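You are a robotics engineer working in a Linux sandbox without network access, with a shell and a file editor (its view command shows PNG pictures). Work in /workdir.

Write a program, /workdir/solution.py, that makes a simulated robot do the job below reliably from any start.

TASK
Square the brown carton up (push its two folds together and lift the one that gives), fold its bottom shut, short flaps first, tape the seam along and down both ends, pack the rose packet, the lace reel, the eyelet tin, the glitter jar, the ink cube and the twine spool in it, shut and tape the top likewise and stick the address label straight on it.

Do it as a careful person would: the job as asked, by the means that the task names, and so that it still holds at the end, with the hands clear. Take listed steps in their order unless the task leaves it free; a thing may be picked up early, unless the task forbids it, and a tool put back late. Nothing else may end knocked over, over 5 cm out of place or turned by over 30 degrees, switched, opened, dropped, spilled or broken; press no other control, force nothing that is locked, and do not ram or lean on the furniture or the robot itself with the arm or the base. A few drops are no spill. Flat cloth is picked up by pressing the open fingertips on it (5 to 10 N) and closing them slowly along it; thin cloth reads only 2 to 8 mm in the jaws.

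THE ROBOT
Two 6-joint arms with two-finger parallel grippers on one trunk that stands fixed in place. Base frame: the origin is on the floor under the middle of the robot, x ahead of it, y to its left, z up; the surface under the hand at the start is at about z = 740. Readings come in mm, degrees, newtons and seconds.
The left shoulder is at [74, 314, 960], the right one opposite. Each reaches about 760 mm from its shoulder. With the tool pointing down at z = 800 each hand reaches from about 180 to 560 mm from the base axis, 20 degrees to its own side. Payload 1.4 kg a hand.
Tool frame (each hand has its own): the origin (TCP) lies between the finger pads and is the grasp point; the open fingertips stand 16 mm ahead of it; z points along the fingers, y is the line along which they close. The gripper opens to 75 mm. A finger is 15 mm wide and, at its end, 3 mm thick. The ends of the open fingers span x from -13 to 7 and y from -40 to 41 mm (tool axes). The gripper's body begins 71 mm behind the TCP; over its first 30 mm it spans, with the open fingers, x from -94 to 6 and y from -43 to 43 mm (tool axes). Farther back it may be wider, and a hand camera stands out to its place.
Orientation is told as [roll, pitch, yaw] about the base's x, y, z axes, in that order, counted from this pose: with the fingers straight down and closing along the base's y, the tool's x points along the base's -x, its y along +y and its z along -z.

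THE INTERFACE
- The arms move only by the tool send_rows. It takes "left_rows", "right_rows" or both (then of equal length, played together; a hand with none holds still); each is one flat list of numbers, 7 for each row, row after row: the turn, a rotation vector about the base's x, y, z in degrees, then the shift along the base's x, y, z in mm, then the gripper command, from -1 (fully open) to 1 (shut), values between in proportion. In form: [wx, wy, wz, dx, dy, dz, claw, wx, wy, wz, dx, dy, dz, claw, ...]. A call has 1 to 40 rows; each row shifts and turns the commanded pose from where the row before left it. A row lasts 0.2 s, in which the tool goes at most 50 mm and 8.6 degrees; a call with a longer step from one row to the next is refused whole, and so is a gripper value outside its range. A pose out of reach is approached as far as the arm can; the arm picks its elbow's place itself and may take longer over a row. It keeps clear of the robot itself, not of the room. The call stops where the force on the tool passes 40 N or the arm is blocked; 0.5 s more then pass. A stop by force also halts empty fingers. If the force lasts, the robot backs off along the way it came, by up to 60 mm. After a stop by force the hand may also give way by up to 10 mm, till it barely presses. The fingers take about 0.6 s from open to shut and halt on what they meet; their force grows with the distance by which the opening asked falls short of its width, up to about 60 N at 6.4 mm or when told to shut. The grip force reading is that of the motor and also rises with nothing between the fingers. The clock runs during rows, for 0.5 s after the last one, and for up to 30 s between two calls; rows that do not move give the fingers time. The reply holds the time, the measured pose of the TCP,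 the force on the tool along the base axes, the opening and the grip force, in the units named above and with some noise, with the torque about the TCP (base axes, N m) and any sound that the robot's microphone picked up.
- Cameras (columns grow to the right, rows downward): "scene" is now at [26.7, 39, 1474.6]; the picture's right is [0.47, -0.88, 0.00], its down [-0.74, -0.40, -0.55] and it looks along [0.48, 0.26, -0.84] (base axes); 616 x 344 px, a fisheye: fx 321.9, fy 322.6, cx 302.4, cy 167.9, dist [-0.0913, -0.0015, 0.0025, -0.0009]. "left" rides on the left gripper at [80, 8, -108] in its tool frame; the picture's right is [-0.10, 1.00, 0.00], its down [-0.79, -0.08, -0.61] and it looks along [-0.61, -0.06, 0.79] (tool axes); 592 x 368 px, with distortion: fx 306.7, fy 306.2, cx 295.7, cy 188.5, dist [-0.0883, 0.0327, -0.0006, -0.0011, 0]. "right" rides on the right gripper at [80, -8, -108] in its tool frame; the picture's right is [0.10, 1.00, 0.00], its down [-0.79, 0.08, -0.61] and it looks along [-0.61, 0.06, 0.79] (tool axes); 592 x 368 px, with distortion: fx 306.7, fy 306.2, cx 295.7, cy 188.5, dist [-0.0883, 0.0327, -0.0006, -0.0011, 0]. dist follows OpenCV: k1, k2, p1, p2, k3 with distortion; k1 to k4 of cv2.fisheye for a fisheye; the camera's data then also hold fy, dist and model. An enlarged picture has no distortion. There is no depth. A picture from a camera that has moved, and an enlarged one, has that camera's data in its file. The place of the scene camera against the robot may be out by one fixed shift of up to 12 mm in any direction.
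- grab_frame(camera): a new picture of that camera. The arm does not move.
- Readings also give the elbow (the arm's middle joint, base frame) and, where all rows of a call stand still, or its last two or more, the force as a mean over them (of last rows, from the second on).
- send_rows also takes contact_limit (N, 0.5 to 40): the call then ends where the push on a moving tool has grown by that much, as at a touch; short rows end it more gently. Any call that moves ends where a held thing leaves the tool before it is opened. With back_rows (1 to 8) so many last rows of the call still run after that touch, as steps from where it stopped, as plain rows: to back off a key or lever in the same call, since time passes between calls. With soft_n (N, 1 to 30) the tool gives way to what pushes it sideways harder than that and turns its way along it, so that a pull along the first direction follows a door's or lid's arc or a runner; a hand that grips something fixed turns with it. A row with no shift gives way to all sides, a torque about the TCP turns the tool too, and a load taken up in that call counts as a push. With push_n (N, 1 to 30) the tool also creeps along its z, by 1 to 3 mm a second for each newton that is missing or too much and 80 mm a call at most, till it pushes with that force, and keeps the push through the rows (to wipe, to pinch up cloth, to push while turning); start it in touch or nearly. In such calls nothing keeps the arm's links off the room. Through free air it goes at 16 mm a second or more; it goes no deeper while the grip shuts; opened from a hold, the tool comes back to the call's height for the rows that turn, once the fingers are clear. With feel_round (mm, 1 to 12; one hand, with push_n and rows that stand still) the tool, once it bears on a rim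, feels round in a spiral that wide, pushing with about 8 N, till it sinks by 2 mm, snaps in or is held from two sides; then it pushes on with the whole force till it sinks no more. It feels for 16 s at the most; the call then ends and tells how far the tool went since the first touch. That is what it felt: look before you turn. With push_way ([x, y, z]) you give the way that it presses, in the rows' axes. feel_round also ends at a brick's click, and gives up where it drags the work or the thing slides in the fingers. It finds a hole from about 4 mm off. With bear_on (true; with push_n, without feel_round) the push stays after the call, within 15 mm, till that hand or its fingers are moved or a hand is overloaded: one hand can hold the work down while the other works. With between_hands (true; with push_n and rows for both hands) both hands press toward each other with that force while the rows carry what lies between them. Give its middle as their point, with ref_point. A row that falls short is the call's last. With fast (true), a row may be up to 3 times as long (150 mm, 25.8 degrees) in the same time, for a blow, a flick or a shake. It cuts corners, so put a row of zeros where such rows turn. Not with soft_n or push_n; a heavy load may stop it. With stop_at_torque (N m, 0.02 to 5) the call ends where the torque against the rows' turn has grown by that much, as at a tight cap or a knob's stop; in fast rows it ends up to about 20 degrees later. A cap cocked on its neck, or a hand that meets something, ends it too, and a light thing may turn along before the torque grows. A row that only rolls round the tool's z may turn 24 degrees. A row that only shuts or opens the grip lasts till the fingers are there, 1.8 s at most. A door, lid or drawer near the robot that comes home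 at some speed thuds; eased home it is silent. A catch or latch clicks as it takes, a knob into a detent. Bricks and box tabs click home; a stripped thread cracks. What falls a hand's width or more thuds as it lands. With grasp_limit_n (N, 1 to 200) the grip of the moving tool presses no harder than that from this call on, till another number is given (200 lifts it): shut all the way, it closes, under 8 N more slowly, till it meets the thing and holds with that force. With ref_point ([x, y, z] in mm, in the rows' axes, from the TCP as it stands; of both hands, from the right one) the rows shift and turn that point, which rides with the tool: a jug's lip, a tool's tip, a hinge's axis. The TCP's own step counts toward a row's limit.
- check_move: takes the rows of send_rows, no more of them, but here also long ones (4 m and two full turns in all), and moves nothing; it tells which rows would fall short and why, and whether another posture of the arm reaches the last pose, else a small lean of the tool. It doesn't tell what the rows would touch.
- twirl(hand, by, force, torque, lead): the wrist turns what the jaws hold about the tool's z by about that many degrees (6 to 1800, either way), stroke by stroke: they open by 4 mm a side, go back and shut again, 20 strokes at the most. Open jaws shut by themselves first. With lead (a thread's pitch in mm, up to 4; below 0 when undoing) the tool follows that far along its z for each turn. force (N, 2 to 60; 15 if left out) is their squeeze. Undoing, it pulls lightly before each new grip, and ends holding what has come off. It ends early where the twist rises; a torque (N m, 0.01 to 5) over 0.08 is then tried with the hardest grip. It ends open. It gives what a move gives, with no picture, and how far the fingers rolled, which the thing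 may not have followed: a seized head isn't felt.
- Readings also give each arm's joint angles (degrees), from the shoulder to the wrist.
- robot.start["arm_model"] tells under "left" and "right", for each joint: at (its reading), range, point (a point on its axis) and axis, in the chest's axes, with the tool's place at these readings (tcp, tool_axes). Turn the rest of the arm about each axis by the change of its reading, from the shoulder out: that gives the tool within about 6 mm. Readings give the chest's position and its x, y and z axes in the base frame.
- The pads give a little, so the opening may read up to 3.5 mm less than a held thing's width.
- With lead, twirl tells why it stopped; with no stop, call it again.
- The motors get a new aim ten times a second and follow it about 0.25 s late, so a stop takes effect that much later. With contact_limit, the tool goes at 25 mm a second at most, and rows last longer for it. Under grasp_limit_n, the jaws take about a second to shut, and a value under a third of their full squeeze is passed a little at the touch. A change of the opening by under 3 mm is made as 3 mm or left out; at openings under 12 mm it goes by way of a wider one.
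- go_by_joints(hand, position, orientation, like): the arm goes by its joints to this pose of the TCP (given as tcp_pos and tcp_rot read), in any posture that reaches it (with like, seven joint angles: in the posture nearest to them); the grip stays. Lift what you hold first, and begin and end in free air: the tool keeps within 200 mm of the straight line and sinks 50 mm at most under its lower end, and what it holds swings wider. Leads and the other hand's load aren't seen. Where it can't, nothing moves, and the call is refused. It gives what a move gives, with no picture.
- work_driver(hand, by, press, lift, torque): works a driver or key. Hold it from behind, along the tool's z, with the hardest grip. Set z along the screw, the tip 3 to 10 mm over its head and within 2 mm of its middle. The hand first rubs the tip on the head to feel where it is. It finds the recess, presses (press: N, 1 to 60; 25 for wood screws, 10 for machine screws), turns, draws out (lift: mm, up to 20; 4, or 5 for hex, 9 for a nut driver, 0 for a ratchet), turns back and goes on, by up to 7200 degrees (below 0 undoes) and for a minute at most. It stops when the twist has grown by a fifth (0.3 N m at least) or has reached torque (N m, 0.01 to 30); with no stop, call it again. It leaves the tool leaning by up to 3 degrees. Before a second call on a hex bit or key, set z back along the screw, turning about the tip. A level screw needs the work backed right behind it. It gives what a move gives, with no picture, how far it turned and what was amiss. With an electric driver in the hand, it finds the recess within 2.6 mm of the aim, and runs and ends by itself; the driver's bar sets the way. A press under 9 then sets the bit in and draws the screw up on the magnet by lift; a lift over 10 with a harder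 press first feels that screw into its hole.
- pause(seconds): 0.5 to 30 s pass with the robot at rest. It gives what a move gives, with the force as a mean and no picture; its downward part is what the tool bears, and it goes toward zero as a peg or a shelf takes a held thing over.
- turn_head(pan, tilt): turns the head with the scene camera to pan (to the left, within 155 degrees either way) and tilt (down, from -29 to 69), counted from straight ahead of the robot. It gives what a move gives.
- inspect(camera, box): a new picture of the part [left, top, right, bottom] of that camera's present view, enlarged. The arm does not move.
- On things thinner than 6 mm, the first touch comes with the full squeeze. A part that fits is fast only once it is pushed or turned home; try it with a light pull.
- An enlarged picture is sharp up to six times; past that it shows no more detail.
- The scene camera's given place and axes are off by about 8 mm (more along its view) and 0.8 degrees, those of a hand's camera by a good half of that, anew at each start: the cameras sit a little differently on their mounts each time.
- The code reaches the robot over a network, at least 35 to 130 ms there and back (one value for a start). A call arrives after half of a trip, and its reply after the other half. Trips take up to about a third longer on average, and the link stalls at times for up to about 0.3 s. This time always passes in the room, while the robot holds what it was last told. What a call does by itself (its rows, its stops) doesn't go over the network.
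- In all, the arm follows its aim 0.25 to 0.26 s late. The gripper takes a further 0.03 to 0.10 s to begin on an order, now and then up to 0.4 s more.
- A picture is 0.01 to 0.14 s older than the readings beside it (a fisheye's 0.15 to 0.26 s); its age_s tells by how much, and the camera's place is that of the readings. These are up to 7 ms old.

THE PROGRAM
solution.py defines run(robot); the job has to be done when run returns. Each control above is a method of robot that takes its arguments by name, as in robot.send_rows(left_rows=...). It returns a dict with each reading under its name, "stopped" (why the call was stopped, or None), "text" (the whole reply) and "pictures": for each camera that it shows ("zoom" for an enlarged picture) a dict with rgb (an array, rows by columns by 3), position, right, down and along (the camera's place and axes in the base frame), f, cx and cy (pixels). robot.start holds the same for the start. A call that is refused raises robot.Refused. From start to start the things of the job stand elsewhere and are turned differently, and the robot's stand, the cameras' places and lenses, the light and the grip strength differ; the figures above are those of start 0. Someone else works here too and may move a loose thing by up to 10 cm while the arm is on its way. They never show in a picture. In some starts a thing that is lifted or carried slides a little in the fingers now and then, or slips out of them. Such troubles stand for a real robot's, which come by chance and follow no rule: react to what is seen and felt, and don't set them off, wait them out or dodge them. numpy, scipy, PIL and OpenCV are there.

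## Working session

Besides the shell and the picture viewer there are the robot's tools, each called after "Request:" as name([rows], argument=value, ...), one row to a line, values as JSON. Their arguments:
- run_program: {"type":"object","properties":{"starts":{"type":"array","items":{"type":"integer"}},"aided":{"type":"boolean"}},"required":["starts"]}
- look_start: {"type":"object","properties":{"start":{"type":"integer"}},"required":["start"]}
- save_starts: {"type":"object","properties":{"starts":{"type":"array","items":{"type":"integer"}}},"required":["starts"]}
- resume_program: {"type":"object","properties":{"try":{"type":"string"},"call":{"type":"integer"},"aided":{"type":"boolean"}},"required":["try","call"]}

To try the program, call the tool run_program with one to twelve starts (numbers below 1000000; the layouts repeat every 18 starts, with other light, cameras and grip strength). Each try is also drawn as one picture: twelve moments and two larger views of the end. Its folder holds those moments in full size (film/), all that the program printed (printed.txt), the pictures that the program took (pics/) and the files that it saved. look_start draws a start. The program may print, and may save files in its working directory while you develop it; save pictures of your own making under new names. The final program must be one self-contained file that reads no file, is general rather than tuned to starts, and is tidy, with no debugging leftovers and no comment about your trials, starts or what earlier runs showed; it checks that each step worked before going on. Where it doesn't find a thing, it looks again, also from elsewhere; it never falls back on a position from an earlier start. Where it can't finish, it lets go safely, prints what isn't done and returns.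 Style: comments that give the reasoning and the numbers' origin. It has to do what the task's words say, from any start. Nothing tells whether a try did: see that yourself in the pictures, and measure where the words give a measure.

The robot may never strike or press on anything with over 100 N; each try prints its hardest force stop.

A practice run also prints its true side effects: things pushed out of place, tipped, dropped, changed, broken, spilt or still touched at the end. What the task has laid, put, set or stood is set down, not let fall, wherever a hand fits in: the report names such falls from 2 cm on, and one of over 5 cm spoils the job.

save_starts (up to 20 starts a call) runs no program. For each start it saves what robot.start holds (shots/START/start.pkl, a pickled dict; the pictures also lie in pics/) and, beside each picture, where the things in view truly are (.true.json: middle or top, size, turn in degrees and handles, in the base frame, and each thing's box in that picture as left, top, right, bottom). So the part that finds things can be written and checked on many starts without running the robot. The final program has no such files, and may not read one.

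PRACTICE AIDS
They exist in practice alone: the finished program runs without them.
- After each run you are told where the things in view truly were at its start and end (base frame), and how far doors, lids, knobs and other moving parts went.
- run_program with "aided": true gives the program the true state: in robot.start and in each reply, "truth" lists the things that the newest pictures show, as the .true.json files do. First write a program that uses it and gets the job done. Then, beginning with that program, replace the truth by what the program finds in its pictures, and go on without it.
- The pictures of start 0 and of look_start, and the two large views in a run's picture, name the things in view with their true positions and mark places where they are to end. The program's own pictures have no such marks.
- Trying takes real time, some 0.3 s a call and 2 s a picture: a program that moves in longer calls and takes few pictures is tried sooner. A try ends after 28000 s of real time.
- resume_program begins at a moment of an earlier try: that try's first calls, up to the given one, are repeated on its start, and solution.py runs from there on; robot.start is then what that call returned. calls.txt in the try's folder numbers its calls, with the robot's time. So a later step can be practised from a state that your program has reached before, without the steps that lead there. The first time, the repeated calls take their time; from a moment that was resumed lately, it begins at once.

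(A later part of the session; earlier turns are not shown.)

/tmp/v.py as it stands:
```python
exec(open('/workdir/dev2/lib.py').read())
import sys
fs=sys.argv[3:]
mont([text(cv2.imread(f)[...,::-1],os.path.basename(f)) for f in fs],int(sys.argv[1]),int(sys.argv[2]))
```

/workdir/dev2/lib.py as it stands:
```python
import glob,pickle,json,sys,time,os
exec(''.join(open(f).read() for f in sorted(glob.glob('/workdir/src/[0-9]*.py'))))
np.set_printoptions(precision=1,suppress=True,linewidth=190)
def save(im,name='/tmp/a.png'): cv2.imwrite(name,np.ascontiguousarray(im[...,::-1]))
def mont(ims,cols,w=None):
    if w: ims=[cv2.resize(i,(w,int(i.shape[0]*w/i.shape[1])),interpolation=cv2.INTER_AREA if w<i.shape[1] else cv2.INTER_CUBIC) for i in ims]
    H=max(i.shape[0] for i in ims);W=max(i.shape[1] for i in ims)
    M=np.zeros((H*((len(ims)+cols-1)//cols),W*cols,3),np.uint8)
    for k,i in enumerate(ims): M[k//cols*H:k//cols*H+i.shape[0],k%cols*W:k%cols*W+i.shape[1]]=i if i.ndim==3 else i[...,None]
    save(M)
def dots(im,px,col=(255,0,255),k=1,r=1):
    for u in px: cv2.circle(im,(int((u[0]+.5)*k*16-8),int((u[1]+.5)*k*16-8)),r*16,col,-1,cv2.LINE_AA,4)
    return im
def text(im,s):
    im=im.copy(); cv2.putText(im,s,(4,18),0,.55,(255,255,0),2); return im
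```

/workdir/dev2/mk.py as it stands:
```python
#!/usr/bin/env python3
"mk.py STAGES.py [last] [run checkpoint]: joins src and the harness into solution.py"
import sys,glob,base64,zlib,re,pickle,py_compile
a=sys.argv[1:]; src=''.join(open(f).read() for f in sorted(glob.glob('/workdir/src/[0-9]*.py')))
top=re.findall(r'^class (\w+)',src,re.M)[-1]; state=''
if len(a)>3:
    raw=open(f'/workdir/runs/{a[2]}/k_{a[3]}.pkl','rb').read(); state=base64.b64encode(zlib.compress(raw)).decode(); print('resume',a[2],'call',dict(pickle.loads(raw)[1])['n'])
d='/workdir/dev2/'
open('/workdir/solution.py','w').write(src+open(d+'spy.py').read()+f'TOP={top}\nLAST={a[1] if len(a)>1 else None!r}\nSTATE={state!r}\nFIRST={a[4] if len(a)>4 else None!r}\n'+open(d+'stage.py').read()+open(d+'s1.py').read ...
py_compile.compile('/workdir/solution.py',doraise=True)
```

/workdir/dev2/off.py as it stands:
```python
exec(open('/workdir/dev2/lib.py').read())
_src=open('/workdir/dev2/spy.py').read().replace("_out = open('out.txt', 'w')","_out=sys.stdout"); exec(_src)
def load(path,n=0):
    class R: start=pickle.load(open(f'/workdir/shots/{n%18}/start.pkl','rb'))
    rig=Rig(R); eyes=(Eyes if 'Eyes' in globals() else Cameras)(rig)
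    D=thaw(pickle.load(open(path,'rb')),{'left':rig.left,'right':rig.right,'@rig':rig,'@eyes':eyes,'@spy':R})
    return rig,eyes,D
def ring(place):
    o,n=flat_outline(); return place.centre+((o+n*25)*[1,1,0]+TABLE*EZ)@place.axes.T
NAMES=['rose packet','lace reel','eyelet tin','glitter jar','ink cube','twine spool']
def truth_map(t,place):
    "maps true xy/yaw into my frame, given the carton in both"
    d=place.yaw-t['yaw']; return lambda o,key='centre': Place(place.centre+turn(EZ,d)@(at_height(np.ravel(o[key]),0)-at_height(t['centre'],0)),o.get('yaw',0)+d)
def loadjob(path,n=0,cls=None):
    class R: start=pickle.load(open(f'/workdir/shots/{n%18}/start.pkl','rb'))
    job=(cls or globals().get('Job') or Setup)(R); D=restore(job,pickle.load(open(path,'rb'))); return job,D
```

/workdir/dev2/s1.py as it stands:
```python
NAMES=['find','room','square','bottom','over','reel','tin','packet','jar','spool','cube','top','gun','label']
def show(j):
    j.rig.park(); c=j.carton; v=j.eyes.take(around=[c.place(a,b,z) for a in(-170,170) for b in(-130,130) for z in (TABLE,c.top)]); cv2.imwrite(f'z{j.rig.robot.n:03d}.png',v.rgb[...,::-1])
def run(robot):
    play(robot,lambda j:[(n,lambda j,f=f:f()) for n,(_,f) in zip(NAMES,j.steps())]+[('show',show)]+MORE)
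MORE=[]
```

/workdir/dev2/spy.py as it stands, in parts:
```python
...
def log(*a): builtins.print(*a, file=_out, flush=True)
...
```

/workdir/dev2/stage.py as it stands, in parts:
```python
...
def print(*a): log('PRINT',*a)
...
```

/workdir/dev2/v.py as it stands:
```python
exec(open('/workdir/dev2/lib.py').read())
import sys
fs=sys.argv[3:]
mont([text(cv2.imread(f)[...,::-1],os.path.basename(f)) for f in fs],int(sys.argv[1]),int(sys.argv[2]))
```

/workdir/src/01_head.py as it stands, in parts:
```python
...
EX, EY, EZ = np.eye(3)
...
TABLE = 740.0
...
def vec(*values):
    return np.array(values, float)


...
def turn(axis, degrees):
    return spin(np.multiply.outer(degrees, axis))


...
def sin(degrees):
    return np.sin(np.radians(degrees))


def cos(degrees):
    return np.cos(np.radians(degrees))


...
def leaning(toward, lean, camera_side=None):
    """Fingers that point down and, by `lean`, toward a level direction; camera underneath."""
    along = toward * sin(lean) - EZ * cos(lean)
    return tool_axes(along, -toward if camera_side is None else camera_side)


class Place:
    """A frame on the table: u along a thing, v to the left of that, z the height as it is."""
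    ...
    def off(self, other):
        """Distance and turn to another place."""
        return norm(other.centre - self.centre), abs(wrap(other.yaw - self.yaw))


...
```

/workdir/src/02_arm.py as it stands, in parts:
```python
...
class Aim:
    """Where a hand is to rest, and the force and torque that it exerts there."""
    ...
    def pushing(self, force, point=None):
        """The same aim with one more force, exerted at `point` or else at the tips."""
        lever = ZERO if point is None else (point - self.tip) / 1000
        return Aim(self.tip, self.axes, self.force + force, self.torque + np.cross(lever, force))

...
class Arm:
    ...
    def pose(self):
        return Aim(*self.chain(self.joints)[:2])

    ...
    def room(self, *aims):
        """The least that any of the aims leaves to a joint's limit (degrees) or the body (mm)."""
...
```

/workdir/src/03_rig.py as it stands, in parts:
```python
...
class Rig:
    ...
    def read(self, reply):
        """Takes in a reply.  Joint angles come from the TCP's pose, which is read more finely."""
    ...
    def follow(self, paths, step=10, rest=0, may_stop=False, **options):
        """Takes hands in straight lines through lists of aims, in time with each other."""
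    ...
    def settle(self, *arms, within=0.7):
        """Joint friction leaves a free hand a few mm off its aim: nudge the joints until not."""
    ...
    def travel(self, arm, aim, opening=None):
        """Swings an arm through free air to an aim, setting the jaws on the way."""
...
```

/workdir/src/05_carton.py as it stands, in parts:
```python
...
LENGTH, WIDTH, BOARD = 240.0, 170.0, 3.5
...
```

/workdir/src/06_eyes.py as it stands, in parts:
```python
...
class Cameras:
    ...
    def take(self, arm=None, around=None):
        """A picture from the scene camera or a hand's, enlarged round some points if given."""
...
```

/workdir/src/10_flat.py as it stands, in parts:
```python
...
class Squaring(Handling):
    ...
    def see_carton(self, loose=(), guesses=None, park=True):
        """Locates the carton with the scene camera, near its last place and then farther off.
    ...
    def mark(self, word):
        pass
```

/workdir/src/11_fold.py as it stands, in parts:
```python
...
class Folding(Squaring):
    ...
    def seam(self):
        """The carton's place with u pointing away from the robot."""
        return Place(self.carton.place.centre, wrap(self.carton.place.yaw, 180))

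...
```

View /tmp/a.png

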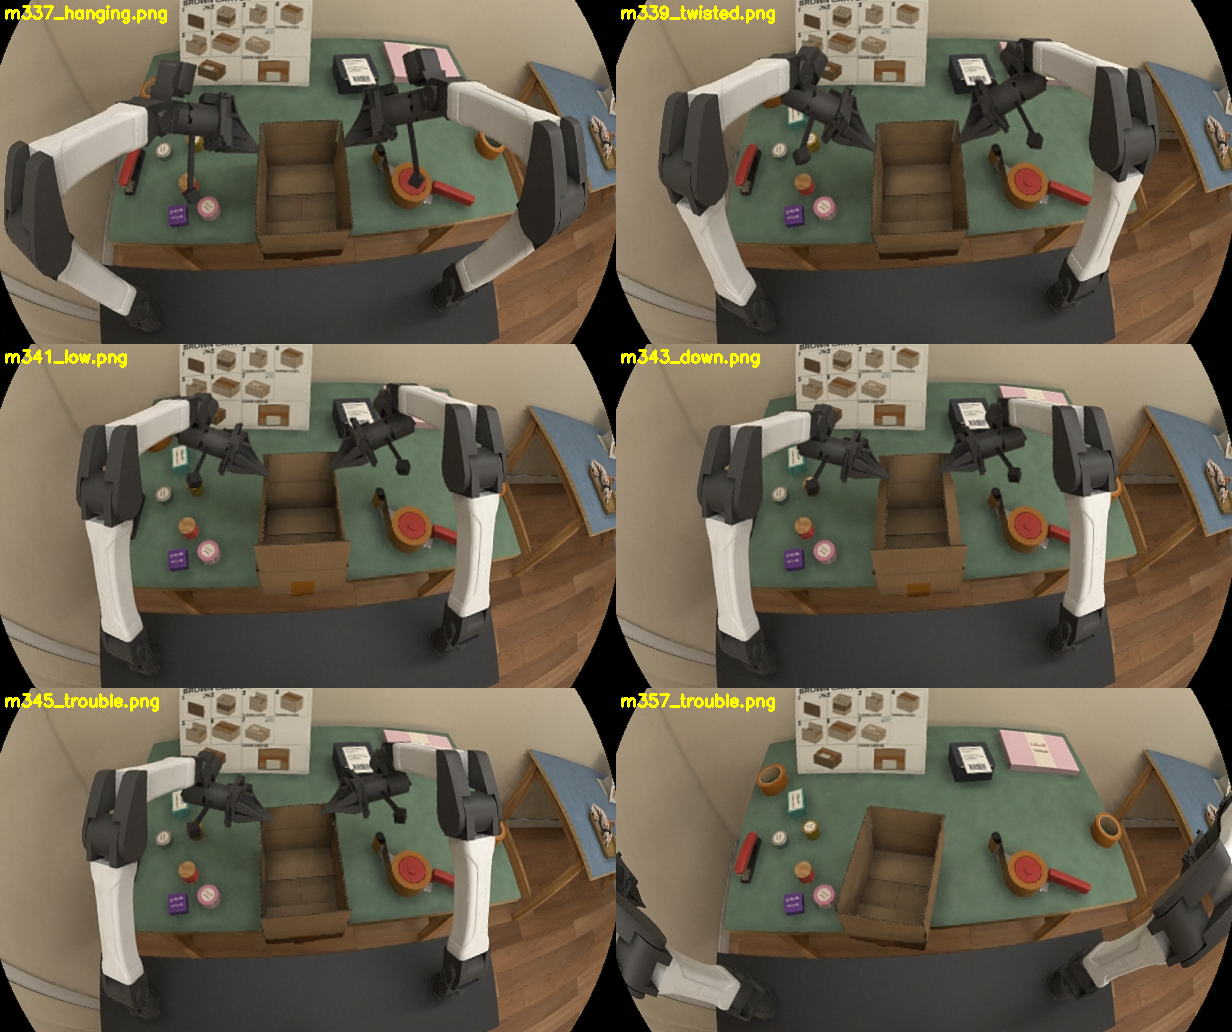

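```bash
cd /workdir && grep -h -A6 "@ hanging" runs/06[6-9]*/out.txt | cut -c1-200 | head -20; cat > dev2/s2.py <<'E'
def angle(s):
    spy=s.rig.robot; spy.grab_frame(camera='scene'); T=spy.now; a=T.get('brown carton'); b=T.get('brown carton inside')
    if not a or not b: return None
    return vec(*a['centre']),vec(*(b.get('top') or b.get('centre'))),a['yaw'],a['tilt']
def flip(self,U=-25,Z=96,F=8):
        self.see_carton()
        rig, place = self.rig, self.seam()
        inward = {arm: -arm.side * place.v for arm in rig.arms}
        spots = {arm: place(U, 0, TABLE + Z) - (WIDTH / 2 + BOARD + 1) * way for arm, way in inward.items()}
        def aim(arm, u, z, twist, out=0, force=0):
            return Aim(spots[arm] + u * place.u + z * EZ - out * inward[arm],
                       turn(place.v, twist) @ leaning(inward[arm], 48, -place.u)).pushing(force * inward[arm])
        def both(*stages, **options):
            rig.follow({arm: [aim(arm, *stage) for stage in stages] for arm in rig.arms}, **options)
            log(stages[-1],angle(self),*[f'| {a.pose.tip} {a.lag} F{vec(*rig.reply[a.name+"_wrist_force"]).round(1)}' for a in rig.arms],rig.sounds[both.n:]); both.n=len(rig.sounds)
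        both.n=len(rig.sounds)
        for arm in rig.arms:
            rig.travel(arm, aim(arm, 0, 20, -22, 25), 0)
        both((0, 0, -22, 10))
        rig.settle(*rig.arms, within=1.5)
        both((0, 0, -22), (0, 0, -22, -2, 3), step=3, rest=1)
        for arm, way in inward.items():
            spots[arm] = spots[arm] + way * ((arm.pose.tip - spots[arm]) @ way)
        both((0, 0, -22, 0, F), step=4, rest=1)
        for z in (10,20,30,40,50,60,70,80,90,104):
            both((0, z, -22, 0, F), step=4, rest=1); cv2.imwrite(f'f{z:03d}.png',self.eyes.take().rgb[...,::-1])
MORE=[('flip',flip)]
E
cd dev2 && ./mk.py s2.py flip 081_start3 bottom flip
```

```text
  @ hanging 330 t668 [395.0, -92.0, 881.0] 180.0 89 fbf=90.3 lw=87.9 bbf=90.4 lbf=94.5 rbf=94.6 | l [-3.8 -0.5  1.9] F[ 0.  7. -1.] w0.0 | r [-1.7 -0.3 -1.5] F[-0. -6. -2.] w0.0
    f 331 l [427.3  79.3 831. ] F[ 0.1 -8.   0. ] lag[-1.  -0.2  3. ] read[-1.  6.  2.] w0.0 r [430.3 -98.5 831. ] F[-0.1  8.   0. ] lag[-1.1  0.  -0.7] read[-0. -7.  0.] w0.0
  @ down 332 t676 [457.0, -92.0, 816.0] -178.0 91 fbf=90.3 bbf=90.4 rbf=93.6 rw=87.9 lbf=92.8 | l [-1.  -0.2  3. ] F[-1.  6.  2.] w0.0 | r [-1.1  0.  -0.7] F[-0. -7.  0.] w0.0
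    f 333 l [427.2  89.3 831. ] F[0. 0. 0.] lag[1.3 0.  2.4] read[ 1. -1. -1.] w0.0 r [ 430.5 -108.5  831. ] F[0. 0. 0.] lag[ 0.6  0.2 -2.1] read[-1.  0. -2.] w0.0
    f 334 l [426.8 114.2 866. ] F[0. 0. 0.] lag[-0.  -0.1  1.1] read[ 1.  0. -2.] w0.0 r [ 430.9 -133.5  866. ] F[0. 0. 0.] lag[ 0.1  0.  -2.9] read[ 0.  2. -1.] w0.0
== flip call 334 t679
  see 337 [448.5 -10.3] 0.1 corner 92.3 [0.  1.1] [0.2 0.3] score 0.90 off 45 1
--
  @ hanging 329 t667 [393.0, -92.0, 885.0] 179.0 89 bbf=90.4 fbf=90.3 lw=87.8 rbf=95.6 rw=87.8 | l [-3.5 -0.3  1.2] F[ 1.  5. -1.] w0.0 | r [-1.6 -0.7 -0.3] F[-0. -7. -3.] w0.0
  @ twisted 331 t671 [384.0, -93.0, 883.0] -178.0 89 fbf=90.3 bbf=90.4 lw=87.8 lbf=93.9 | l [-1.6 -0.   2.5] F[-4.  4. -1.] w0.0 | r [ 0.6 -0.7 -1.6] F[ 1. -5. -0.] w0.0
  @ low 333 t677 [426.0, -92.0, 837.0] -179.0 89 fbf=90.3 bbf=90.4 lbf=93.4 lw=87.8 | l [-2.7 -1.   4.9] F[-5.  6. -1.] w0.0 | r [-2.  -1.1 -0.8] F[-7. -5.  0.] w0.0
  @ down 335 t681 [409.0, -92.0, 797.0] -178.0 89 fbf=90.3 bbf=90.4 lbf=93.3 lw=87.8 | l [-1.1 -0.5  5. ] F[-1.  6.  1.] w0.0 | r [ 0.6  0.2 -1.6] F[-0. -6.  0.] w0.0
== flip call 337 t684
  see 341 [398.7 -11.3] 1.1 corner 92.4 [0. 1.] [0.4 0.2] score 0.96 off 30 0
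  @ seen 342 t693 [407.0, -93.0, 792.0] -178.0 90
resume 081_start3 call 327
```

Request:
resume_program(try="081_start3", call=327, aided=true)

```text
start 3: the program ran to its end; ended at 704 s after 42 calls; force stops 0; side effects: order box is still touched; order box back is still touched; picture: runs/082_start3/film.png
truly, at the start (base frame, mm): brown carton middle [482.0, -10.0, 742.0], turned -78.0 degrees; rose packet middle [644.0, 306.0, 757.0], turned -168.0 degrees; brown carton inside top [438.0, -19.0, 828.0], turned -78.0 degrees; lace reel middle [320.0, 154.0, 753.0], turned 75.0 degrees; eyelet tin middle [519.0, 340.0, 753.0], turned 3.0 degrees; glitter jar middle [536.0, 244.0, 759.0], turned 102.0 degrees; ink cube middle [324.0, 275.0, 752.0], turned -83.0 degrees; twine spool middle [406.0, 250.0, 759.0], turned -80.0 degrees; address label middle [724.0, -234.0, 815.0], turned -86.0 degrees; brown carton front bottom flap middle [390.0, -30.0, 742.0], turned to 0.0 degrees (shut 90.0, open 0.0); brown carton left bottom flap middle [386.0, 6.0, 749.0], turned to 0.0 degrees (shut 90.0, open 0.0); brown carton back bottom flap middle [426.0, -196.0, 752.0], turned to 0.0 degrees (shut 90.0, open 0.0); brown carton left wall middle [474.0, 24.0, 749.0], turned to 2.0 degrees (shut 90.0, open 0.0); second stapler arm middle [466.0, 435.0, 781.0], turned to -0.0 degrees (shut 0.0, open 9.0); brown carton back wall middle [517.0, -176.0, 752.0], turned to 178.0 degrees (shut 90.0, open 0.0); stapler middle [465.0, 435.0, 756.0], turned -5.0 degrees
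truly, at the end (base frame, mm): brown carton middle [400.0, -118.0, 879.0], turned 172.0 degrees; lace reel middle [341.0, 193.0, 753.0], turned 54.0 degrees; eyelet tin middle [519.0, 340.0, 753.0], turned 3.0 degrees; glitter jar middle [536.0, 244.0, 759.0], turned 102.0 degrees; ink cube middle [324.0, 275.0, 752.0], turned -83.0 degrees; twine spool middle [406.0, 250.0, 759.0], turned -80.0 degrees; address label middle [724.0, -234.0, 815.0], turned -86.0 degrees; brown carton back wall middle [398.0, 56.0, 877.0], turned to 92.2 degrees (shut 90.0, open 0.0); brown carton back top flap middle [305.0, 55.0, 892.0], turned to 0.2 degrees (shut 90.0, open 0.0); brown carton front top flap middle [307.0, -118.0, 894.0], turned to 0.2 degrees (shut 90.0, open 0.0); brown carton left wall middle [419.0, -34.0, 998.0], turned to 87.8 degrees (shut 90.0, open 0.0); brown carton back bottom flap middle [448.0, 13.0, 868.0], turned to 90.4 degrees (shut 90.0, open 0.0); brown carton left top flap middle [330.0, -34.0, 1012.0], turned to 1.1 degrees (shut 90.0, open 0.0); brown carton front bottom flap middle [449.0, -74.0, 872.0], turned to 90.3 degrees (shut 90.0, open 0.0); brown carton left bottom flap middle [455.0, -34.0, 949.0], turned to 93.8 degrees (shut 90.0, open 0.0); brown carton right bottom flap middle [428.0, -27.0, 793.0], turned to 95.5 degrees (shut 90.0, open 0.0)
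truly, parts that move: brown carton front bottom flap turns from 90 (shut) to 0 (open) degrees: 0 at the start, -0.1 to 90.4 on the way, 90.3 at the end; brown carton left bottom flap turns from 90 (shut) to 0 (open) degrees: 0 at the start, 0 to 157.9 on the way, 93.8 at the end; brown carton back bottom flap turns from 90 (shut) to 0 (open) degrees: 0 at the start, -12.5 to 90.5 on the way, 90.4 at the end; brown carton left wall turns from 90 (shut) to 0 (open) degrees: 2 at the start, 2 to 135 on the way, 87.8 at the end; second stapler arm turns from 0 (shut) to 9 (open) degrees: -0 at the start, -0 to -0 on the way, -0 at the end; brown carton back wall turns from 90 (shut) to 0 (open) degrees: 178 at the start, 45 to 178 on the way, 92.2 at the end; brown carton left top flap turns from 90 (shut) to 0 (open) degrees: 0 at the start, 0 to 2.5 on the way, 1.1 at the end; brown carton front top flap turns from 90 (shut) to 0 (open) degrees: 0 at the start, 0 to 1.3 on the way, 0.2 at the end
```

```bash
cd /workdir; sed 's/array//g' runs/082_start3/out.txt | cut -c1-260; python3 dev2/v.py 3 500 runs/082_start3/f0[2468]0.png runs/082_start3/f090.png runs/082_start3/f104.png
```

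```text
  see 329 [391.3 -24.9] 1.1 corner 88.2 [90.  90.1] [90.  90.3] score 0.91 off 0 0
  @ seen 330 t672 [395.0, -119.0, 876.0] -1.0 90
(0, 0, -22, 10) (([ 395., -119.,  876.]), ([395., -32., 921.]), -1.0, 90) | [364.2  73.5 838.4] [-0.2 -0.5  2.4] F[0.  1.2 1.9] | [ 367.1 -126.   838.2] [-1.1 -1.1  2.2] F[ 0.5 -1.5  1.2] []
(0, 0, -22, -2, 3) (([ 395., -120.,  876.]), ([396., -33., 921.]), 0.0, 90) | [364.8  64.2 834.3] [ 0.2  2.1 -1.7] F[-3.2  4.8 -0.2] | [ 367.5 -114.   833.5] [-0.5 -1.1 -2.5] F[ 0.4 -3.8  2. ] []
(0, 0, -22, 0, 8) (([ 395., -119.,  878.]), ([395., -32., 922.]), 0.0, 90) | [363.1  64.9 834.7] [-1.4  0.7 -1.3] F[ 3.   5.  -1.4] | [ 367.7 -114.1  834.5] [-0.2 -0.1 -1.5] F[-2.  -5.3 -0.6] []
(0, 10, -22, 0, 8) (([ 397., -119.,  884.]), ([400., -32., 929.]), 0.0, 90) | [362.7  64.9 844. ] [-1.8  0.7 -2. ] F[ 0.4  5.5 -1.8] | [ 367.5 -113.8  842.8] [-0.5  0.2 -3.2] F[ 0.1 -6.4 -2.4] []
(0, 20, -22, 0, 8) (([ 400., -119.,  893.]), ([406., -32., 937.]), 0.0, 90) | [362.6  64.9 854.5] [-1.9  0.7 -1.5] F[ 0.5  5.3 -2.2] | [ 366.7 -113.6  853.7] [-1.3  0.4 -2.3] F[ 0.4 -6.2 -2.1] []
(0, 30, -22, 0, 8) (([ 403., -119.,  900.]), ([413., -33., 944.]), 0.0, 90) | [362.9  64.8 864.6] [-1.6  0.6 -1.4] F[-0.3  5.2 -2.5] | [ 366.7 -114.2  863.7] [-1.3 -0.1 -2.3] F[ 0.2 -4.4 -1.9] []
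(0, 40, -22, 0, 8) (([ 406., -119.,  908.]), ([420., -33., 950.]), 0.0, 90) | [363.2  64.5 874.9] [-1.3  0.3 -1.1] F[ 0.5  4.8 -2.2] | [ 366.5 -114.7  874.5] [-1.5 -0.7 -1.5] F[ 2.  -4.3 -2.6] []
(0, 50, -22, 0, 8) (([ 409., -119.,  913.]), ([426., -33., 955.]), 0.0, 90) | [362.7  64.2 884.7] [-1.9  0.  -1.3] F[ 0.3  7.  -2.3] | [ 366.4 -114.2  884. ] [-1.6 -0.2 -2. ] F[ 0.  -6.1 -2.7] []
(0, 60, -22, 0, 8) (([ 412., -120.,  919.]), ([434., -33., 958.]), 0.0, 90) | [363.2  64.1 894.9] [-1.4 -0.1 -1.1] F[ 0.1  6.3 -1.2] | [ 367.  -114.7  893.7] [-1.  -0.6 -2.3] F[ 0.3 -5.8 -1.7] []
(0, 70, -22, 0, 8) (([ 415., -119.,  923.]), ([442., -33., 959.]), 0.0, 90) | [363.5  64.1 904.3] [-1.1 -0.1 -1.7] F[ 0.   6.1 -2.4] | [ 367.  -114.5  903.6] [-1.  -0.4 -2.4] F[ 0.2 -6.7 -2.6] []
(0, 80, -22, 0, 8) (([ 418., -119.,  924.]), ([451., -33., 954.]), 0.0, 90) | [363.6  64.6 913.7] [-1.   0.4 -2.3] F[ 0.   6.2 -2.8] | [ 367.  -114.6  913.7] [-1.  -0.6 -2.3] F[ 0.9 -6.2 -0.5] []
(0, 90, -22, 0, 8) (([ 405., -117.,  868.]), ([449., -30., 867.]), 158.0, 88) | [364.3  64.7 924.9] [-0.2  0.6 -1.1] F[ 0.9  4.6 -1.4] | [ 367.2 -114.5  923.9] [-0.8 -0.5 -2.1] F[ 0.5 -6.5 -1.9] []
(0, 104, -22, 0, 8) (([ 400., -118.,  879.]), ([443., -30., 874.]), 172.0, 89) | [363.4  64.5 937.9] [-1.2  0.3 -2.1] F[-0.9  5.4 -2. ] | [ 366.6 -114.7  938. ] [-1.4 -0.7 -2. ] F[-0.5 -3.8 -1.5] []
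== flip call 369 t704
real 51
```

View /tmp/a.png

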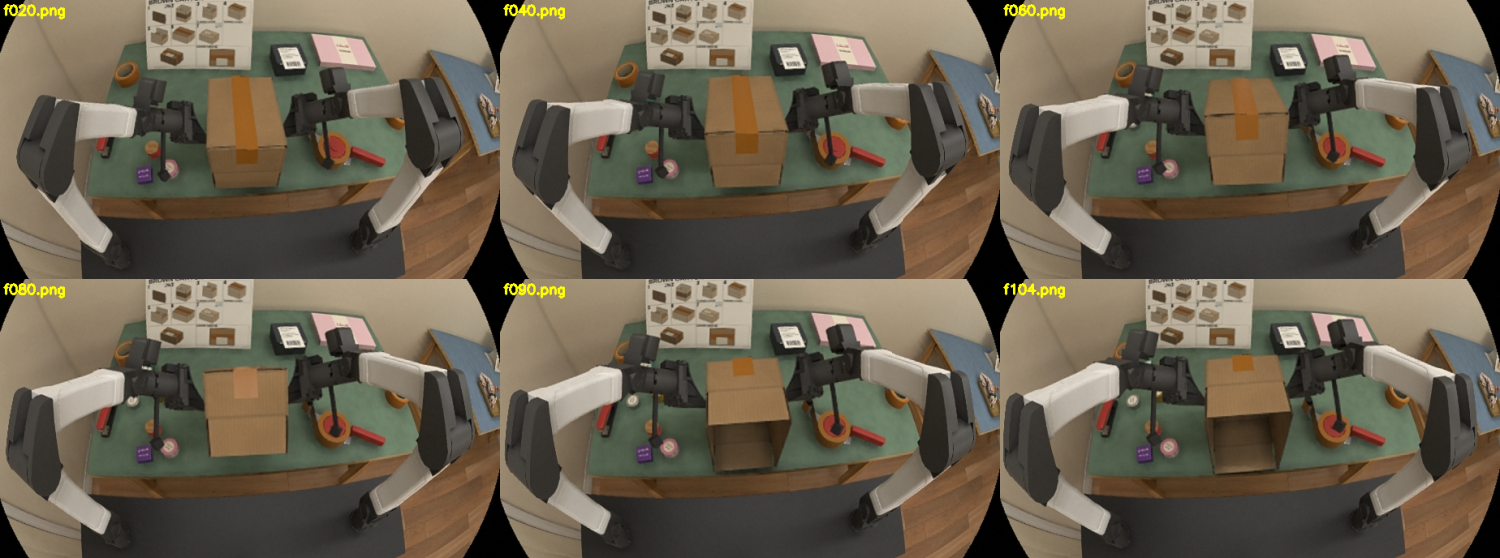

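```bash
cd /workdir && cat > dev2/s2.py <<'E'
def angle(s):
    spy=s.rig.robot; spy.grab_frame(camera='scene'); T=spy.now; a=T.get('brown carton'); b=T.get('brown carton inside'); w=T.get('brown carton back wall')
    if not a or not b: return 'unseen'
    a=vec(*a['centre']); b=vec(*(b.get('top') or b.get('centre'))); d=b-a; th=np.degrees(np.arctan2(d[0],d[2]))
    h=(s.left.pose.tip+s.right.pose.tip)/2+vec(4,0,0)-a
    return 'th %.0f wall %s spot u %.0f h %.0f'%(th,a,h[0]*cos(th)-h[2]*sin(th),h[0]*sin(th)+h[2]*cos(th))
def flipper(stages,U=-25,Z=96,F=8,T0=-22):
  def flip(self):
        rig, place = self.rig, self.seam()
        inward = {arm: -arm.side * place.v for arm in rig.arms}
        spots = {arm: place(U, 0, TABLE + Z) - (WIDTH / 2 + BOARD + 1) * way for arm, way in inward.items()}
        def aim(arm, u, z, twist, out=0, force=0):
            return Aim(spots[arm] + u * place.u + z * EZ - out * inward[arm],
                       turn(place.v, twist) @ leaning(inward[arm], 48, -place.u)).pushing(force * inward[arm])
        def both(*stages, **options):
            rig.follow({arm: [aim(arm, *stage) for stage in stages] for arm in rig.arms}, **options)
            log(vec(*stages[-1]),angle(self),*[f'| {a.lag} F{vec(*rig.reply[a.name+"_wrist_force"]).round(1)}' for a in rig.arms],rig.sounds[both.n:]); both.n=len(rig.sounds)
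        both.n=len(rig.sounds)
        for arm in rig.arms:
            rig.travel(arm, aim(arm, 0, 20, T0, 25), 0)
        both((0, 0, T0, 10))
        rig.settle(*rig.arms, within=1.5)
        both((0, 0, T0), (0, 0, T0, -2, 3), step=3, rest=1)
        for arm, way in inward.items():
            spots[arm] = spots[arm] + way * ((arm.pose.tip - spots[arm]) @ way)
        both((0, 0, T0, 0, F), step=4, rest=1)
        for i,st in enumerate(stages):
            both((*st, 0, F), step=4, rest=1)
  return flip
MORE=[('flip',flipper([(0,z,-22) for z in (30,60,75,82,90,104)]+[(0,104,-10),(0,104,0),(0,104,12)],F=15))]
E
cd dev2 && ./mk.py s2.py flip 081_start3 bottom flip
```

```text
resume 081_start3 call 327
```

Request:
resume_program(try="081_start3", call=327, aided=true)

```text
start 3: the program ran to its end; ended at 708 s after 27 calls; force stops 0; side effects: order box is still touched; order box back is still touched; picture: runs/083_start3/film.png
truly, at the start (base frame, mm): brown carton middle [482.0, -10.0, 742.0], turned -78.0 degrees; rose packet middle [644.0, 306.0, 757.0], turned -168.0 degrees; brown carton inside top [438.0, -19.0, 828.0], turned -78.0 degrees; lace reel middle [320.0, 154.0, 753.0], turned 75.0 degrees; eyelet tin middle [519.0, 340.0, 753.0], turned 3.0 degrees; glitter jar middle [536.0, 244.0, 759.0], turned 102.0 degrees; ink cube middle [324.0, 275.0, 752.0], turned -83.0 degrees; twine spool middle [406.0, 250.0, 759.0], turned -80.0 degrees; address label middle [724.0, -234.0, 815.0], turned -86.0 degrees; brown carton front bottom flap middle [390.0, -30.0, 742.0], turned to 0.0 degrees (shut 90.0, open 0.0); brown carton left bottom flap middle [386.0, 6.0, 749.0], turned to 0.0 degrees (shut 90.0, open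 0.0); brown carton back bottom flap middle [426.0, -196.0, 752.0], turned to 0.0 degrees (shut 90.0, open 0.0); brown carton left wall middle [474.0, 24.0, 749.0], turned to 2.0 degrees (shut 90.0, open 0.0); second stapler arm middle [466.0, 435.0, 781.0], turned to -0.0 degrees (shut 0.0, open 9.0); brown carton back wall middle [517.0, -176.0, 752.0], turned to 178.0 degrees (shut 90.0, open 0.0); stapler middle [465.0, 435.0, 756.0], turned -5.0 degrees
truly, at the end (base frame, mm): brown carton middle [394.0, -119.0, 900.0], turned -179.0 degrees; rose packet middle [644.0, 306.0, 757.0], turned -168.0 degrees; brown carton inside top [431.0, -33.0, 873.0], turned -179.0 degrees; lace reel middle [341.0, 193.0, 753.0], turned 54.0 degrees; eyelet tin middle [519.0, 340.0, 753.0], turned 3.0 degrees; glitter jar middle [536.0, 244.0, 759.0], turned 102.0 degrees; ink cube middle [324.0, 275.0, 752.0], turned -83.0 degrees; twine spool middle [406.0, 250.0, 759.0], turned -80.0 degrees; address label middle [724.0, -234.0, 815.0], turned -86.0 degrees; brown carton back wall middle [392.0, 54.0, 891.0], turned to 92.2 degrees (shut 90.0, open 0.0); brown carton back top flap middle [315.0, 56.0, 944.0], turned to 0.1 degrees (shut 90.0, open 0.0); brown carton front top flap middle [316.0, -117.0, 953.0], turned to 0.3 degrees (shut 90.0, open 0.0); brown carton front bottom flap middle [436.0, -77.0, 871.0], turned to 90.3 degrees (shut 90.0, open 0.0); brown carton back bottom flap middle [433.0, 10.0, 863.0], turned to 90.4 degrees (shut 90.0, open 0.0); brown carton left bottom flap middle [474.0, -34.0, 935.0], turned to 93.1 degrees (shut 90.0, open 0.0); brown carton left wall middle [462.0, -31.0, 996.0], turned to 87.8 degrees (shut 90.0, open 0.0)
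truly, parts that move: brown carton front bottom flap turns from 90 (shut) to 0 (open) degrees: 0 at the start, 0 to 90.3 on the way, 90.3 at the end; brown carton left bottom flap turns from 90 (shut) to 0 (open) degrees: 0 at the start, 0 to 96 on the way, 93.1 at the end; brown carton back bottom flap turns from 90 (shut) to 0 (open) degrees: 0 at the start, 0 to 90.4 on the way, 90.4 at the end; brown carton left wall turns from 90 (shut) to 0 (open) degrees: 2 at the start, 2 to 87.8 on the way, 87.8 at the end; second stapler arm turns from 0 (shut) to 9 (open) degrees: -0 at the start, -0 to -0 on the way, -0 at the end; brown carton back wall turns from 90 (shut) to 0 (open) degrees: 178 at the start, 92.2 to 178 on the way, 92.2 at the end; brown carton left top flap turns from 90 (shut) to 0 (open) degrees: 1.1 at the start, 1.1 to 1.1 on the way, 1.1 at the end; brown carton front top flap turns from 90 (shut) to 0 (open) degrees: 0.3 at the start, 0.3 to 0.3 on the way, 0.3 at the end
```

```bash
cd /workdir; cat runs/083_start3/out.txt | cut -c1-260
```

```text
[  0.   0. -22.  10.] unseen | [-0.3 -0.6  3. ] F[-0.4  1.   1.4] | [-1.2 -1.2  1.9] F[ 0.3 -1.5  1.4] []
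[  0.   0. -22.  -2.   3.] unseen | [-0.5  2.  -2.3] F[-2.8  5.3  1. ] | [ 0.1 -1.1 -1.6] F[ 0.8 -3.5 -0.9] []
[  0.   0. -22.   0.  15.] unseen | [-1.6  0.8 -1.3] F[ 0.8 11.4 -1.8] | [-0.8 -0.1 -0.4] F[ -4.4 -10.3   0.5] []
[  0.  30. -22.   0.  15.] unseen | [-2.7  0.7 -1.9] F[ 0.5 11.5 -2.4] | [-1.4  0.3 -1.4] F[ -0.7 -10.4  -2.2] []
[  0.  60. -22.   0.  15.] unseen | [-2.4  1.  -1.8] F[-0.4 10.2 -2.2] | [-1.8 -0.  -1.4] F[-0.2 -9.3 -2.1] []
[  0.  75. -22.   0.  15.] unseen | [-2.2  1.1 -3.5] F[ 0.  10.1 -3. ] | [-2.   0.1 -1.7] F[ 0.7 -9.8 -1.7] []
[  0.  82. -22.   0.  15.] th 11 wall [ 400. -118.  955.] spot u -24 h -44 | [-1.9  1.  -2.8] F[ 0.5 10.1 -2.8] | [-2.2 -0.2 -1.1] F[ -0.2 -10.2  -2.7] []
[  0.  90. -22.   0.  15.] th 21 wall [ 405. -118.  957.] spot u -23 h -45 | [-2.8  0.7 -3.3] F[-0.1 12.3 -2.7] | [-2.5 -0.1 -1.2] F[  0.  -11.1  -2.3] []
[  0. 104. -22.   0.  15.] unseen | [-2.4  0.7 -3. ] F[-0.3 10.8 -2.8] | [-1.4 -0.3 -1.8] F[  0.5 -10.3  -2.3] []
[  0. 104. -10.   0.  15.] unseen | [-1.2  0.7 -1.9] F[-3.6 11.5 -1.9] | [-0.2 -0.2 -0.4] F[-1.9 -9.4 -0.7] []
[  0. 104.   0.   0.  15.] unseen | [-1.2  0.6 -1.5] F[-2.6 12.3 -2.5] | [-0.1 -0.  -0.5] F[ -3.2 -11.5   0. ] []
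[  0. 104.  12.   0.  15.] th 126 wall [ 394. -119.  900.] spot u -18 h -41 | [ 0.7  0.8 -1.8] F[-3.7 12.6 -2.6] | [ 0.7  0.5 -1. ] F[ -2.6 -10.9  -0.9] []
== flip call 354 t708
real 54
```

```bash
cd /workdir && cat > /tmp/t2.py <<'E'
exec(open('/workdir/dev2/off.py').read())
job,D=loadjob('/workdir/runs/081_start3/k_bottom.pkl',3)
for Y in (-45,20):
  place=Place(vec(0,Y,0),0)
  for lean in (48,58):
    print('Y',Y,'lean',lean,' twist range with room>3 for both arms')
    for z in (215,195,180,112,78):
        row=[]
        for x in (290,320,350,380,410,440,470,500,530):
            ok=[t for t in range(-60,61,4) if min(a.room(Aim(place(x,a.side*89,TABLE+z),turn(EY,t)@leaning(-a.side*EY,lean,-EX)).pushing(-a.side*14*EY)) for a in job.rig.arms)>3]
            row.append('%4d..%-3d'%(min(ok),max(ok)) if ok else '    --   ')
        print(z,*row)
E
python3 /tmp/t2.py
```

```text
Y -45 lean 48  twist range with room>3 for both arms
215  -60..36   -60..32   -60..24   -60..20   -60..16   -60..12   -60..8    -60..0    -60..-8 
195  -60..40   -60..36   -60..28   -60..24   -60..20   -60..16   -60..8    -60..4    -60..-4 
180  -60..44   -60..36   -60..32   -60..28   -60..20   -60..16   -60..12   -60..4    -60..-4 
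112  -36..56   -56..48   -60..44   -60..36   -60..32   -60..24   -60..20   -60..12   -60..0  
78  -20..60   -56..52   -60..44   -60..40   -60..32   -60..28   -60..20   -60..12   -60..4  
Y -45 lean 58  twist range with room>3 for both arms
215  -60..40   -60..36   -60..28   -60..24   -60..20   -60..16   -60..8    -60..4    -60..-4 
195  -60..44   -60..40   -60..32   -60..28   -60..24   -60..16   -60..12   -60..4    -60..-4 
180  -60..48   -60..40   -60..36   -60..32   -60..24   -60..20   -60..12   -60..8    -60..0  
112  -32..60   -60..52   -60..48   -60..40   -60..32   -60..28   -60..20   -60..12   -60..4  
78  -16..60   -52..56   -56..52   -60..44   -60..36   -60..32   -60..24   -60..16   -60..4  
Y 20 lean 48  twist range with room>3 for both arms
215  -60..40   -60..36   -60..28   -60..24   -60..20   -60..16   -60..8    -60..4    -60..-8 
195  -60..44   -60..40   -60..32   -60..28   -60..24   -60..16   -60..12   -60..4    -60..-4 
180  -60..48   -60..40   -60..36   -60..32   -60..24   -60..20   -60..12   -60..8    -60..-4 
112  -36..56   -60..52   -60..44   -60..40   -60..32   -60..28   -60..20   -60..12   -60..4  
78  -20..60   -56..56   -60..48   -60..44   -60..36   -60..28   -60..24   -60..12   -60..4  
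Y 20 lean 58  twist range with room>3 for both arms
215  -60..48   -60..40   -60..36   -60..32   -60..24   -60..20   -60..12   -60..8    -60..-4 
195  -60..52   -60..44   -60..40   -60..32   -60..28   -60..24   -60..16   -60..8    -60..0  
180  -60..52   -60..48   -60..40   -60..36   -60..32   -60..24   -60..16   -60..12   -60..0  
112  -32..60   -60..56   -60..52   -60..44   -60..40   -60..32   -60..24   -60..16   -60..4  
78  -24..60   -56..60   -60..56   -60..48   -60..40   -60..32   -60..28   -60..16   -60..4  
```

```bash
cd /workdir && python3 - <<'E'
s=open('/workdir/dev2/s2.py').read()
s=s[:s.index('def flipper')]+'''
def flip(self,F=15):
        rig, place = self.rig, self.seam()
        inward = {arm: -arm.side * place.v for arm in rig.arms}
        spots = {arm: place(-30, 0, TABLE) - (WIDTH / 2 + BOARD + 1) * way for arm, way in inward.items()}
        def aim(arm, u, z, twist, out=0, force=0):
            return Aim(spots[arm] + u * place.u + z * EZ - out * inward[arm],
                       turn(place.v, twist) @ leaning(inward[arm], 48, -place.u)).pushing(force * inward[arm])
        def both(*stages, **options):
            rig.follow({arm: [aim(arm, *stage) for stage in stages] for arm in rig.arms}, **options)
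            log(vec(*stages[-1]),angle(self),*[f'| {a.lag} F{vec(*rig.reply[a.name+"_wrist_force"]).round(1)}' for a in rig.arms],rig.sounds[both.n:]); both.n=len(rig.sounds)
        both.n=len(rig.sounds)
        for arm in rig.arms:
            rig.travel(arm, aim(arm, 0, 130, -55, 25), 0)
        for u, ahead, up in ((0,154,112),(25,78,154)):
            both((u, up, -55, 8))
            rig.settle(*rig.arms, within=1.5)
            both((u, up, -55), (u, up, -55, -2, 3), step=3, rest=1)
            for arm, way in inward.items():
                spots[arm] = spots[arm] + way * ((arm.pose.tip - spots[arm]) @ way)
            both((u, up, -55, 0, F), step=4, rest=1)
            top=np.degrees(np.arctan2(ahead,up))
            for th in (0,15,30,45,60,77):
                t=min(th,top); both((u, 6+ahead*sin(t)+up*cos(t), th-55, 0, F), step=6)
            both((u+10,ahead+22,22,0,F),(u+25,ahead+2,22,0,F),step=4,rest=1)
            self.mark('landed')
            both((u+25,ahead+2,22),(u+25,ahead+2,22,8),step=4)
        both((50,110,0,35))
        self.mark('end')
MORE=[('flip',flip)]
'''
open('/workdir/dev2/s2.py','w').write(s)
E
cd dev2 && ./mk.py s2.py flip 081_start3 bottom flip
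```

```text
resume 081_start3 call 327
```

Request:
resume_program(try="081_start3", call=327, aided=true)

```text
start 3: the program ran to its end; ended at 743 s after 53 calls; force stops 0; side effects: none; picture: runs/084_start3/film.png
truly, at the start (base frame, mm): brown carton middle [482.0, -10.0, 742.0], turned -78.0 degrees; rose packet middle [644.0, 306.0, 757.0], turned -168.0 degrees; brown carton inside top [438.0, -19.0, 828.0], turned -78.0 degrees; lace reel middle [320.0, 154.0, 753.0], turned 75.0 degrees; eyelet tin middle [519.0, 340.0, 753.0], turned 3.0 degrees; glitter jar middle [536.0, 244.0, 759.0], turned 102.0 degrees; ink cube middle [324.0, 275.0, 752.0], turned -83.0 degrees; twine spool middle [406.0, 250.0, 759.0], turned -80.0 degrees; address label middle [724.0, -234.0, 815.0], turned -86.0 degrees; brown carton front bottom flap middle [390.0, -30.0, 742.0], turned to 0.0 degrees (shut 90.0, open 0.0); brown carton left bottom flap middle [386.0, 6.0, 749.0], turned to 0.0 degrees (shut 90.0, open 0.0); brown carton back bottom flap middle [426.0, -196.0, 752.0], turned to 0.0 degrees (shut 90.0, open 0.0); brown carton left wall middle [474.0, 24.0, 749.0], turned to 2.0 degrees (shut 90.0, open 0.0); second stapler arm middle [466.0, 435.0, 781.0], turned to -0.0 degrees (shut 0.0, open 9.0); brown carton back wall middle [517.0, -176.0, 752.0], turned to 178.0 degrees (shut 90.0, open 0.0); stapler middle [465.0, 435.0, 756.0], turned -5.0 degrees
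truly, at the end (base frame, mm): brown carton middle [391.0, -120.0, 792.0], turned 178.0 degrees; brown carton inside top [393.0, -33.0, 748.0], turned 178.0 degrees; lace reel middle [341.0, 193.0, 753.0], turned 54.0 degrees; eyelet tin middle [519.0, 340.0, 753.0], turned 3.0 degrees; glitter jar middle [536.0, 244.0, 759.0], turned 102.0 degrees; ink cube middle [324.0, 275.0, 752.0], turned -83.0 degrees; twine spool middle [406.0, 250.0, 759.0], turned -80.0 degrees; address label middle [724.0, -234.0, 815.0], turned -86.0 degrees; brown carton front top flap middle [391.0, -119.0, 886.0], turned to 0.3 degrees (shut 90.0, open 0.0); brown carton back top flap middle [389.0, 54.0, 886.0], turned to 0.2 degrees (shut 90.0, open 0.0); brown carton back wall middle [389.0, 54.0, 792.0], turned to 92.2 degrees (shut 90.0, open 0.0); brown carton front bottom flap middle [392.0, -76.0, 742.0], turned to 90.2 degrees (shut 90.0, open 0.0); brown carton back bottom flap middle [388.0, 11.0, 742.0], turned to 90.3 degrees (shut 90.0, open 0.0); brown carton left top flap middle [511.0, -36.0, 882.0], turned to 1.1 degrees (shut 90.0, open 0.0); brown carton left wall middle [512.0, -36.0, 792.0], turned to 87.8 degrees (shut 90.0, open 0.0); brown carton left bottom flap middle [469.0, -36.0, 747.0], turned to 92.3 degrees (shut 90.0, open 0.0)
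truly, parts that move: brown carton front bottom flap turns from 90 (shut) to 0 (open) degrees: 0 at the start, 0 to 90.3 on the way, 90.2 at the end; brown carton left bottom flap turns from 90 (shut) to 0 (open) degrees: 0 at the start, 0 to 96 on the way, 92.3 at the end; brown carton back bottom flap turns from 90 (shut) to 0 (open) degrees: 0 at the start, 0 to 90.4 on the way, 90.3 at the end; brown carton left wall turns from 90 (shut) to 0 (open) degrees: 2 at the start, 2 to 87.8 on the way, 87.8 at the end; second stapler arm turns from 0 (shut) to 9 (open) degrees: -0 at the start, -0 to -0 on the way, -0 at the end; brown carton back wall turns from 90 (shut) to 0 (open) degrees: 178 at the start, 92.2 to 178 on the way, 92.2 at the end; brown carton left top flap turns from 90 (shut) to 0 (open) degrees: 1.1 at the start, 1.1 to 1.1 on the way, 1.1 at the end; brown carton front top flap turns from 90 (shut) to 0 (open) degrees: 0.3 at the start, 0.3 to 0.3 on the way, 0.3 at the end
```

```bash
cd /workdir; cat runs/084_start3/out.txt | cut -c1-260
```

```text
[  0. 112. -55.   8.] unseen | [-0.5 -0.2  2.1] F[-2.   2.   2.4] | [-1.6 -0.8  1.8] F[ 0.5 -1.8  1.9] []
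[  0. 112. -55.  -2.   3.] unseen | [ 1.3  1.2 -1.1] F[1.6 4.1 0.2] | [ 0.8 -1.6 -2.1] F[-1.1 -4.7  2.2] []
[  0. 112. -55.   0.  15.] unseen | [-1.2  0.1 -1.6] F[ 0.5 11.4  1.7] | [-1.1 -1.1 -2.3] F[ -0.2 -11.4  -0.4] []
[  0. 118. -55.   0.  15.] unseen | [-1.7  0.5 -2.3] F[ 1.   8.9 -4.4] | [-0.9 -0.9 -2.7] F[ -0.1 -10.4  -3.6] []
[  0. 154. -40.   0.  15.] unseen | [-0.8  1.1 -1.6] F[ 0.  10.4 -4.2] | [-1.4 -0.5 -3.5] F[-0.5 -9.2 -2.7] []
[  0. 180. -25.   0.  15.] th 37 wall [ 407. -119.  925.] spot u -28 h -30 | [ 1.1  1.4 -1.8] F[-2.7 10.3 -3.5] | [ 0.7  0.  -2.8] F[-3.  -8.5 -0.6] []
[  0.  194.1 -10.    0.   15. ] unseen | [ 0.7  1.3 -3.5] F[-2.4 10.9 -1.2] | [ 0.1  0.3 -3.7] F[  3.3 -10.4  -1.6] []
[  0.  196.4   5.    0.   15. ] unseen | [ 1.9  0.9 -3.9] F[-4.9 11.8 -1.2] | [ 0.2  0.2 -4.3] F[ -3.1 -11.6  -0.2] []
[  0.  196.4  22.    0.   15. ] unseen | [ 0.9  0.9 -5. ] F[ 2.6 10.6  0.5] | [ 0.1  0.2 -4.8] F[  4.8 -12.7  -1.2] []
[ 25. 156.  22.   0.  15.] unseen | [-0.8 -0.3 -0.4] F[-4.  12.7  2.2] | [-1.3 -0.3 -2.6] F[ -4.7 -13.1   0.5] []
  @ landed 351 t705 [421.0, -120.0, 871.0] -91.0 90 lw=87.8 rw=87.8 | l [-0.8 -0.3 -0.4] F[-4. 13.  2.] w0.0 | r [-1.3 -0.3 -2.6] F[ -5. -13.   0.] w0.0
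[ 25. 156.  22.   8.] unseen | [ 1.4 -1.9 -3.4] F[ 0.6  0.  -2.5] | [-1.   0.3 -5.6] F[1.  1.2 0.1] []
[ 25. 154. -55.   8.] unseen | [ 1.  -2.  -0.4] F[-0.3  0.3  3. ] | [ 1.   1.2 -0.7] F[ 0.7 -2.   1.4] []
[ 25. 154. -55.  -2.   3.] unseen | [ 1.1  1.6 -1.2] F[-2.7  3.9 -0.3] | [ 1.2 -2.4 -1.2] F[ 0.8 -3.8 -1.7] []
[ 25. 154. -55.   0.  15.] unseen | [-0.5  0.3 -1.5] F[ 0.1 11.1  0.5] | [-1.1 -0.7 -0.4] F[ -0.6 -11.6   0.3] []
[ 25. 160. -55.   0.  15.] unseen | [-2.4  1.2 -4.7] F[ 0.4 10.9 -3.5] | [-1.4  0.2 -0.8] F[  1.9 -10.6  -3.8] []
[ 25.  174.9 -40.    0.   15. ] unseen | [-2.4  0.4 -3.6] F[-1.4  9.8 -1.2] | [ 0.  -0.6 -0.9] F[ -4.3 -10.6  -0.5] []
[ 25.  178.6 -25.    0.   15. ] th 119 wall [ 402. -119.  881.] spot u -25 h -27 | [-1.2  1.5 -3.1] F[-3.5 11.  -1.6] | [ 0.9  0.5 -1.5] F[ -3.2 -11.1  -0.3] []
[ 25.  178.6 -10.    0.   15. ] th 133 wall [ 394. -119.  881.] spot u -24 h -27 | [-0.3  1.  -1.2] F[-5.7 10.8 -2.5] | [ 1.7 -0.3 -1.5] F[ -4.4 -10.2  -1.3] []
[ 25.  178.6   5.    0.   15. ] th 147 wall [ 386. -119.  882.] spot u -23 h -26 | [ 0.4  1.2 -1.6] F[-5.3 12.6 -1.6] | [ 1.9  0.6 -2.9] F[ -3.9 -11.   -0.6] []
[ 25.  178.6  22.    0.   15. ] th 162 wall [ 377. -119.  886.] spot u -24 h -24 | [ 1.7  1.  -0.7] F[-6.5 12.6 -2. ] | [ 1.8  0.3 -4. ] F[ -4.  -11.6  -2.3] []
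[50. 80. 22.  0. 15.] th 179 wall [ 393. -120.  795.] spot u -23 h -24 | [-0.1  0.8  1.2] F[-4.5 11.3  1.4] | [ 0.4  0.5 -2.4] F[ -3.9 -10.5   0.5] []
  @ landed 375 t738 [393.0, -120.0, 795.0] 179.0 91 fbf=90.3 bbf=90.3 lbf=92.3 lw=87.8 | l [-0.1  0.8  1.2] F[-4. 11.  1.] w0.0 | r [ 0.4  0.5 -2.4] F[ -4. -10.   0.] w0.0
[50. 80. 22.  8.] th 177 wall [ 391. -120.  792.] spot u -26 h -26 | [ 1.4  0.2 -0.6] F[ 4.8 -1.2 -1.6] | [-1.6  1.2 -1.8] F[-3.8  0.8  0.1] []
[ 50. 110.   0.  35.] th 177 wall [ 391. -120.  792.] spot u -26 h -54 | [ 0.9  0.4 -1.5] F[ 3.4 -1.1 -1.4] | [-2.1  2.1 -3.6] F[ 3.7 -0.1 -0.8] []
  @ end 380 t743 [391.0, -120.0, 792.0] 178.0 90 fbf=90.2 bbf=90.3 lw=87.8 lbf=92.3 | l [ 0.9  0.4 -1.5] F[ 3. -1. -1.] w0.0 | r [-2.1  2.1 -3.6] F[ 4. -0. -1.] w0.0
== flip call 380 t743
real 123
```

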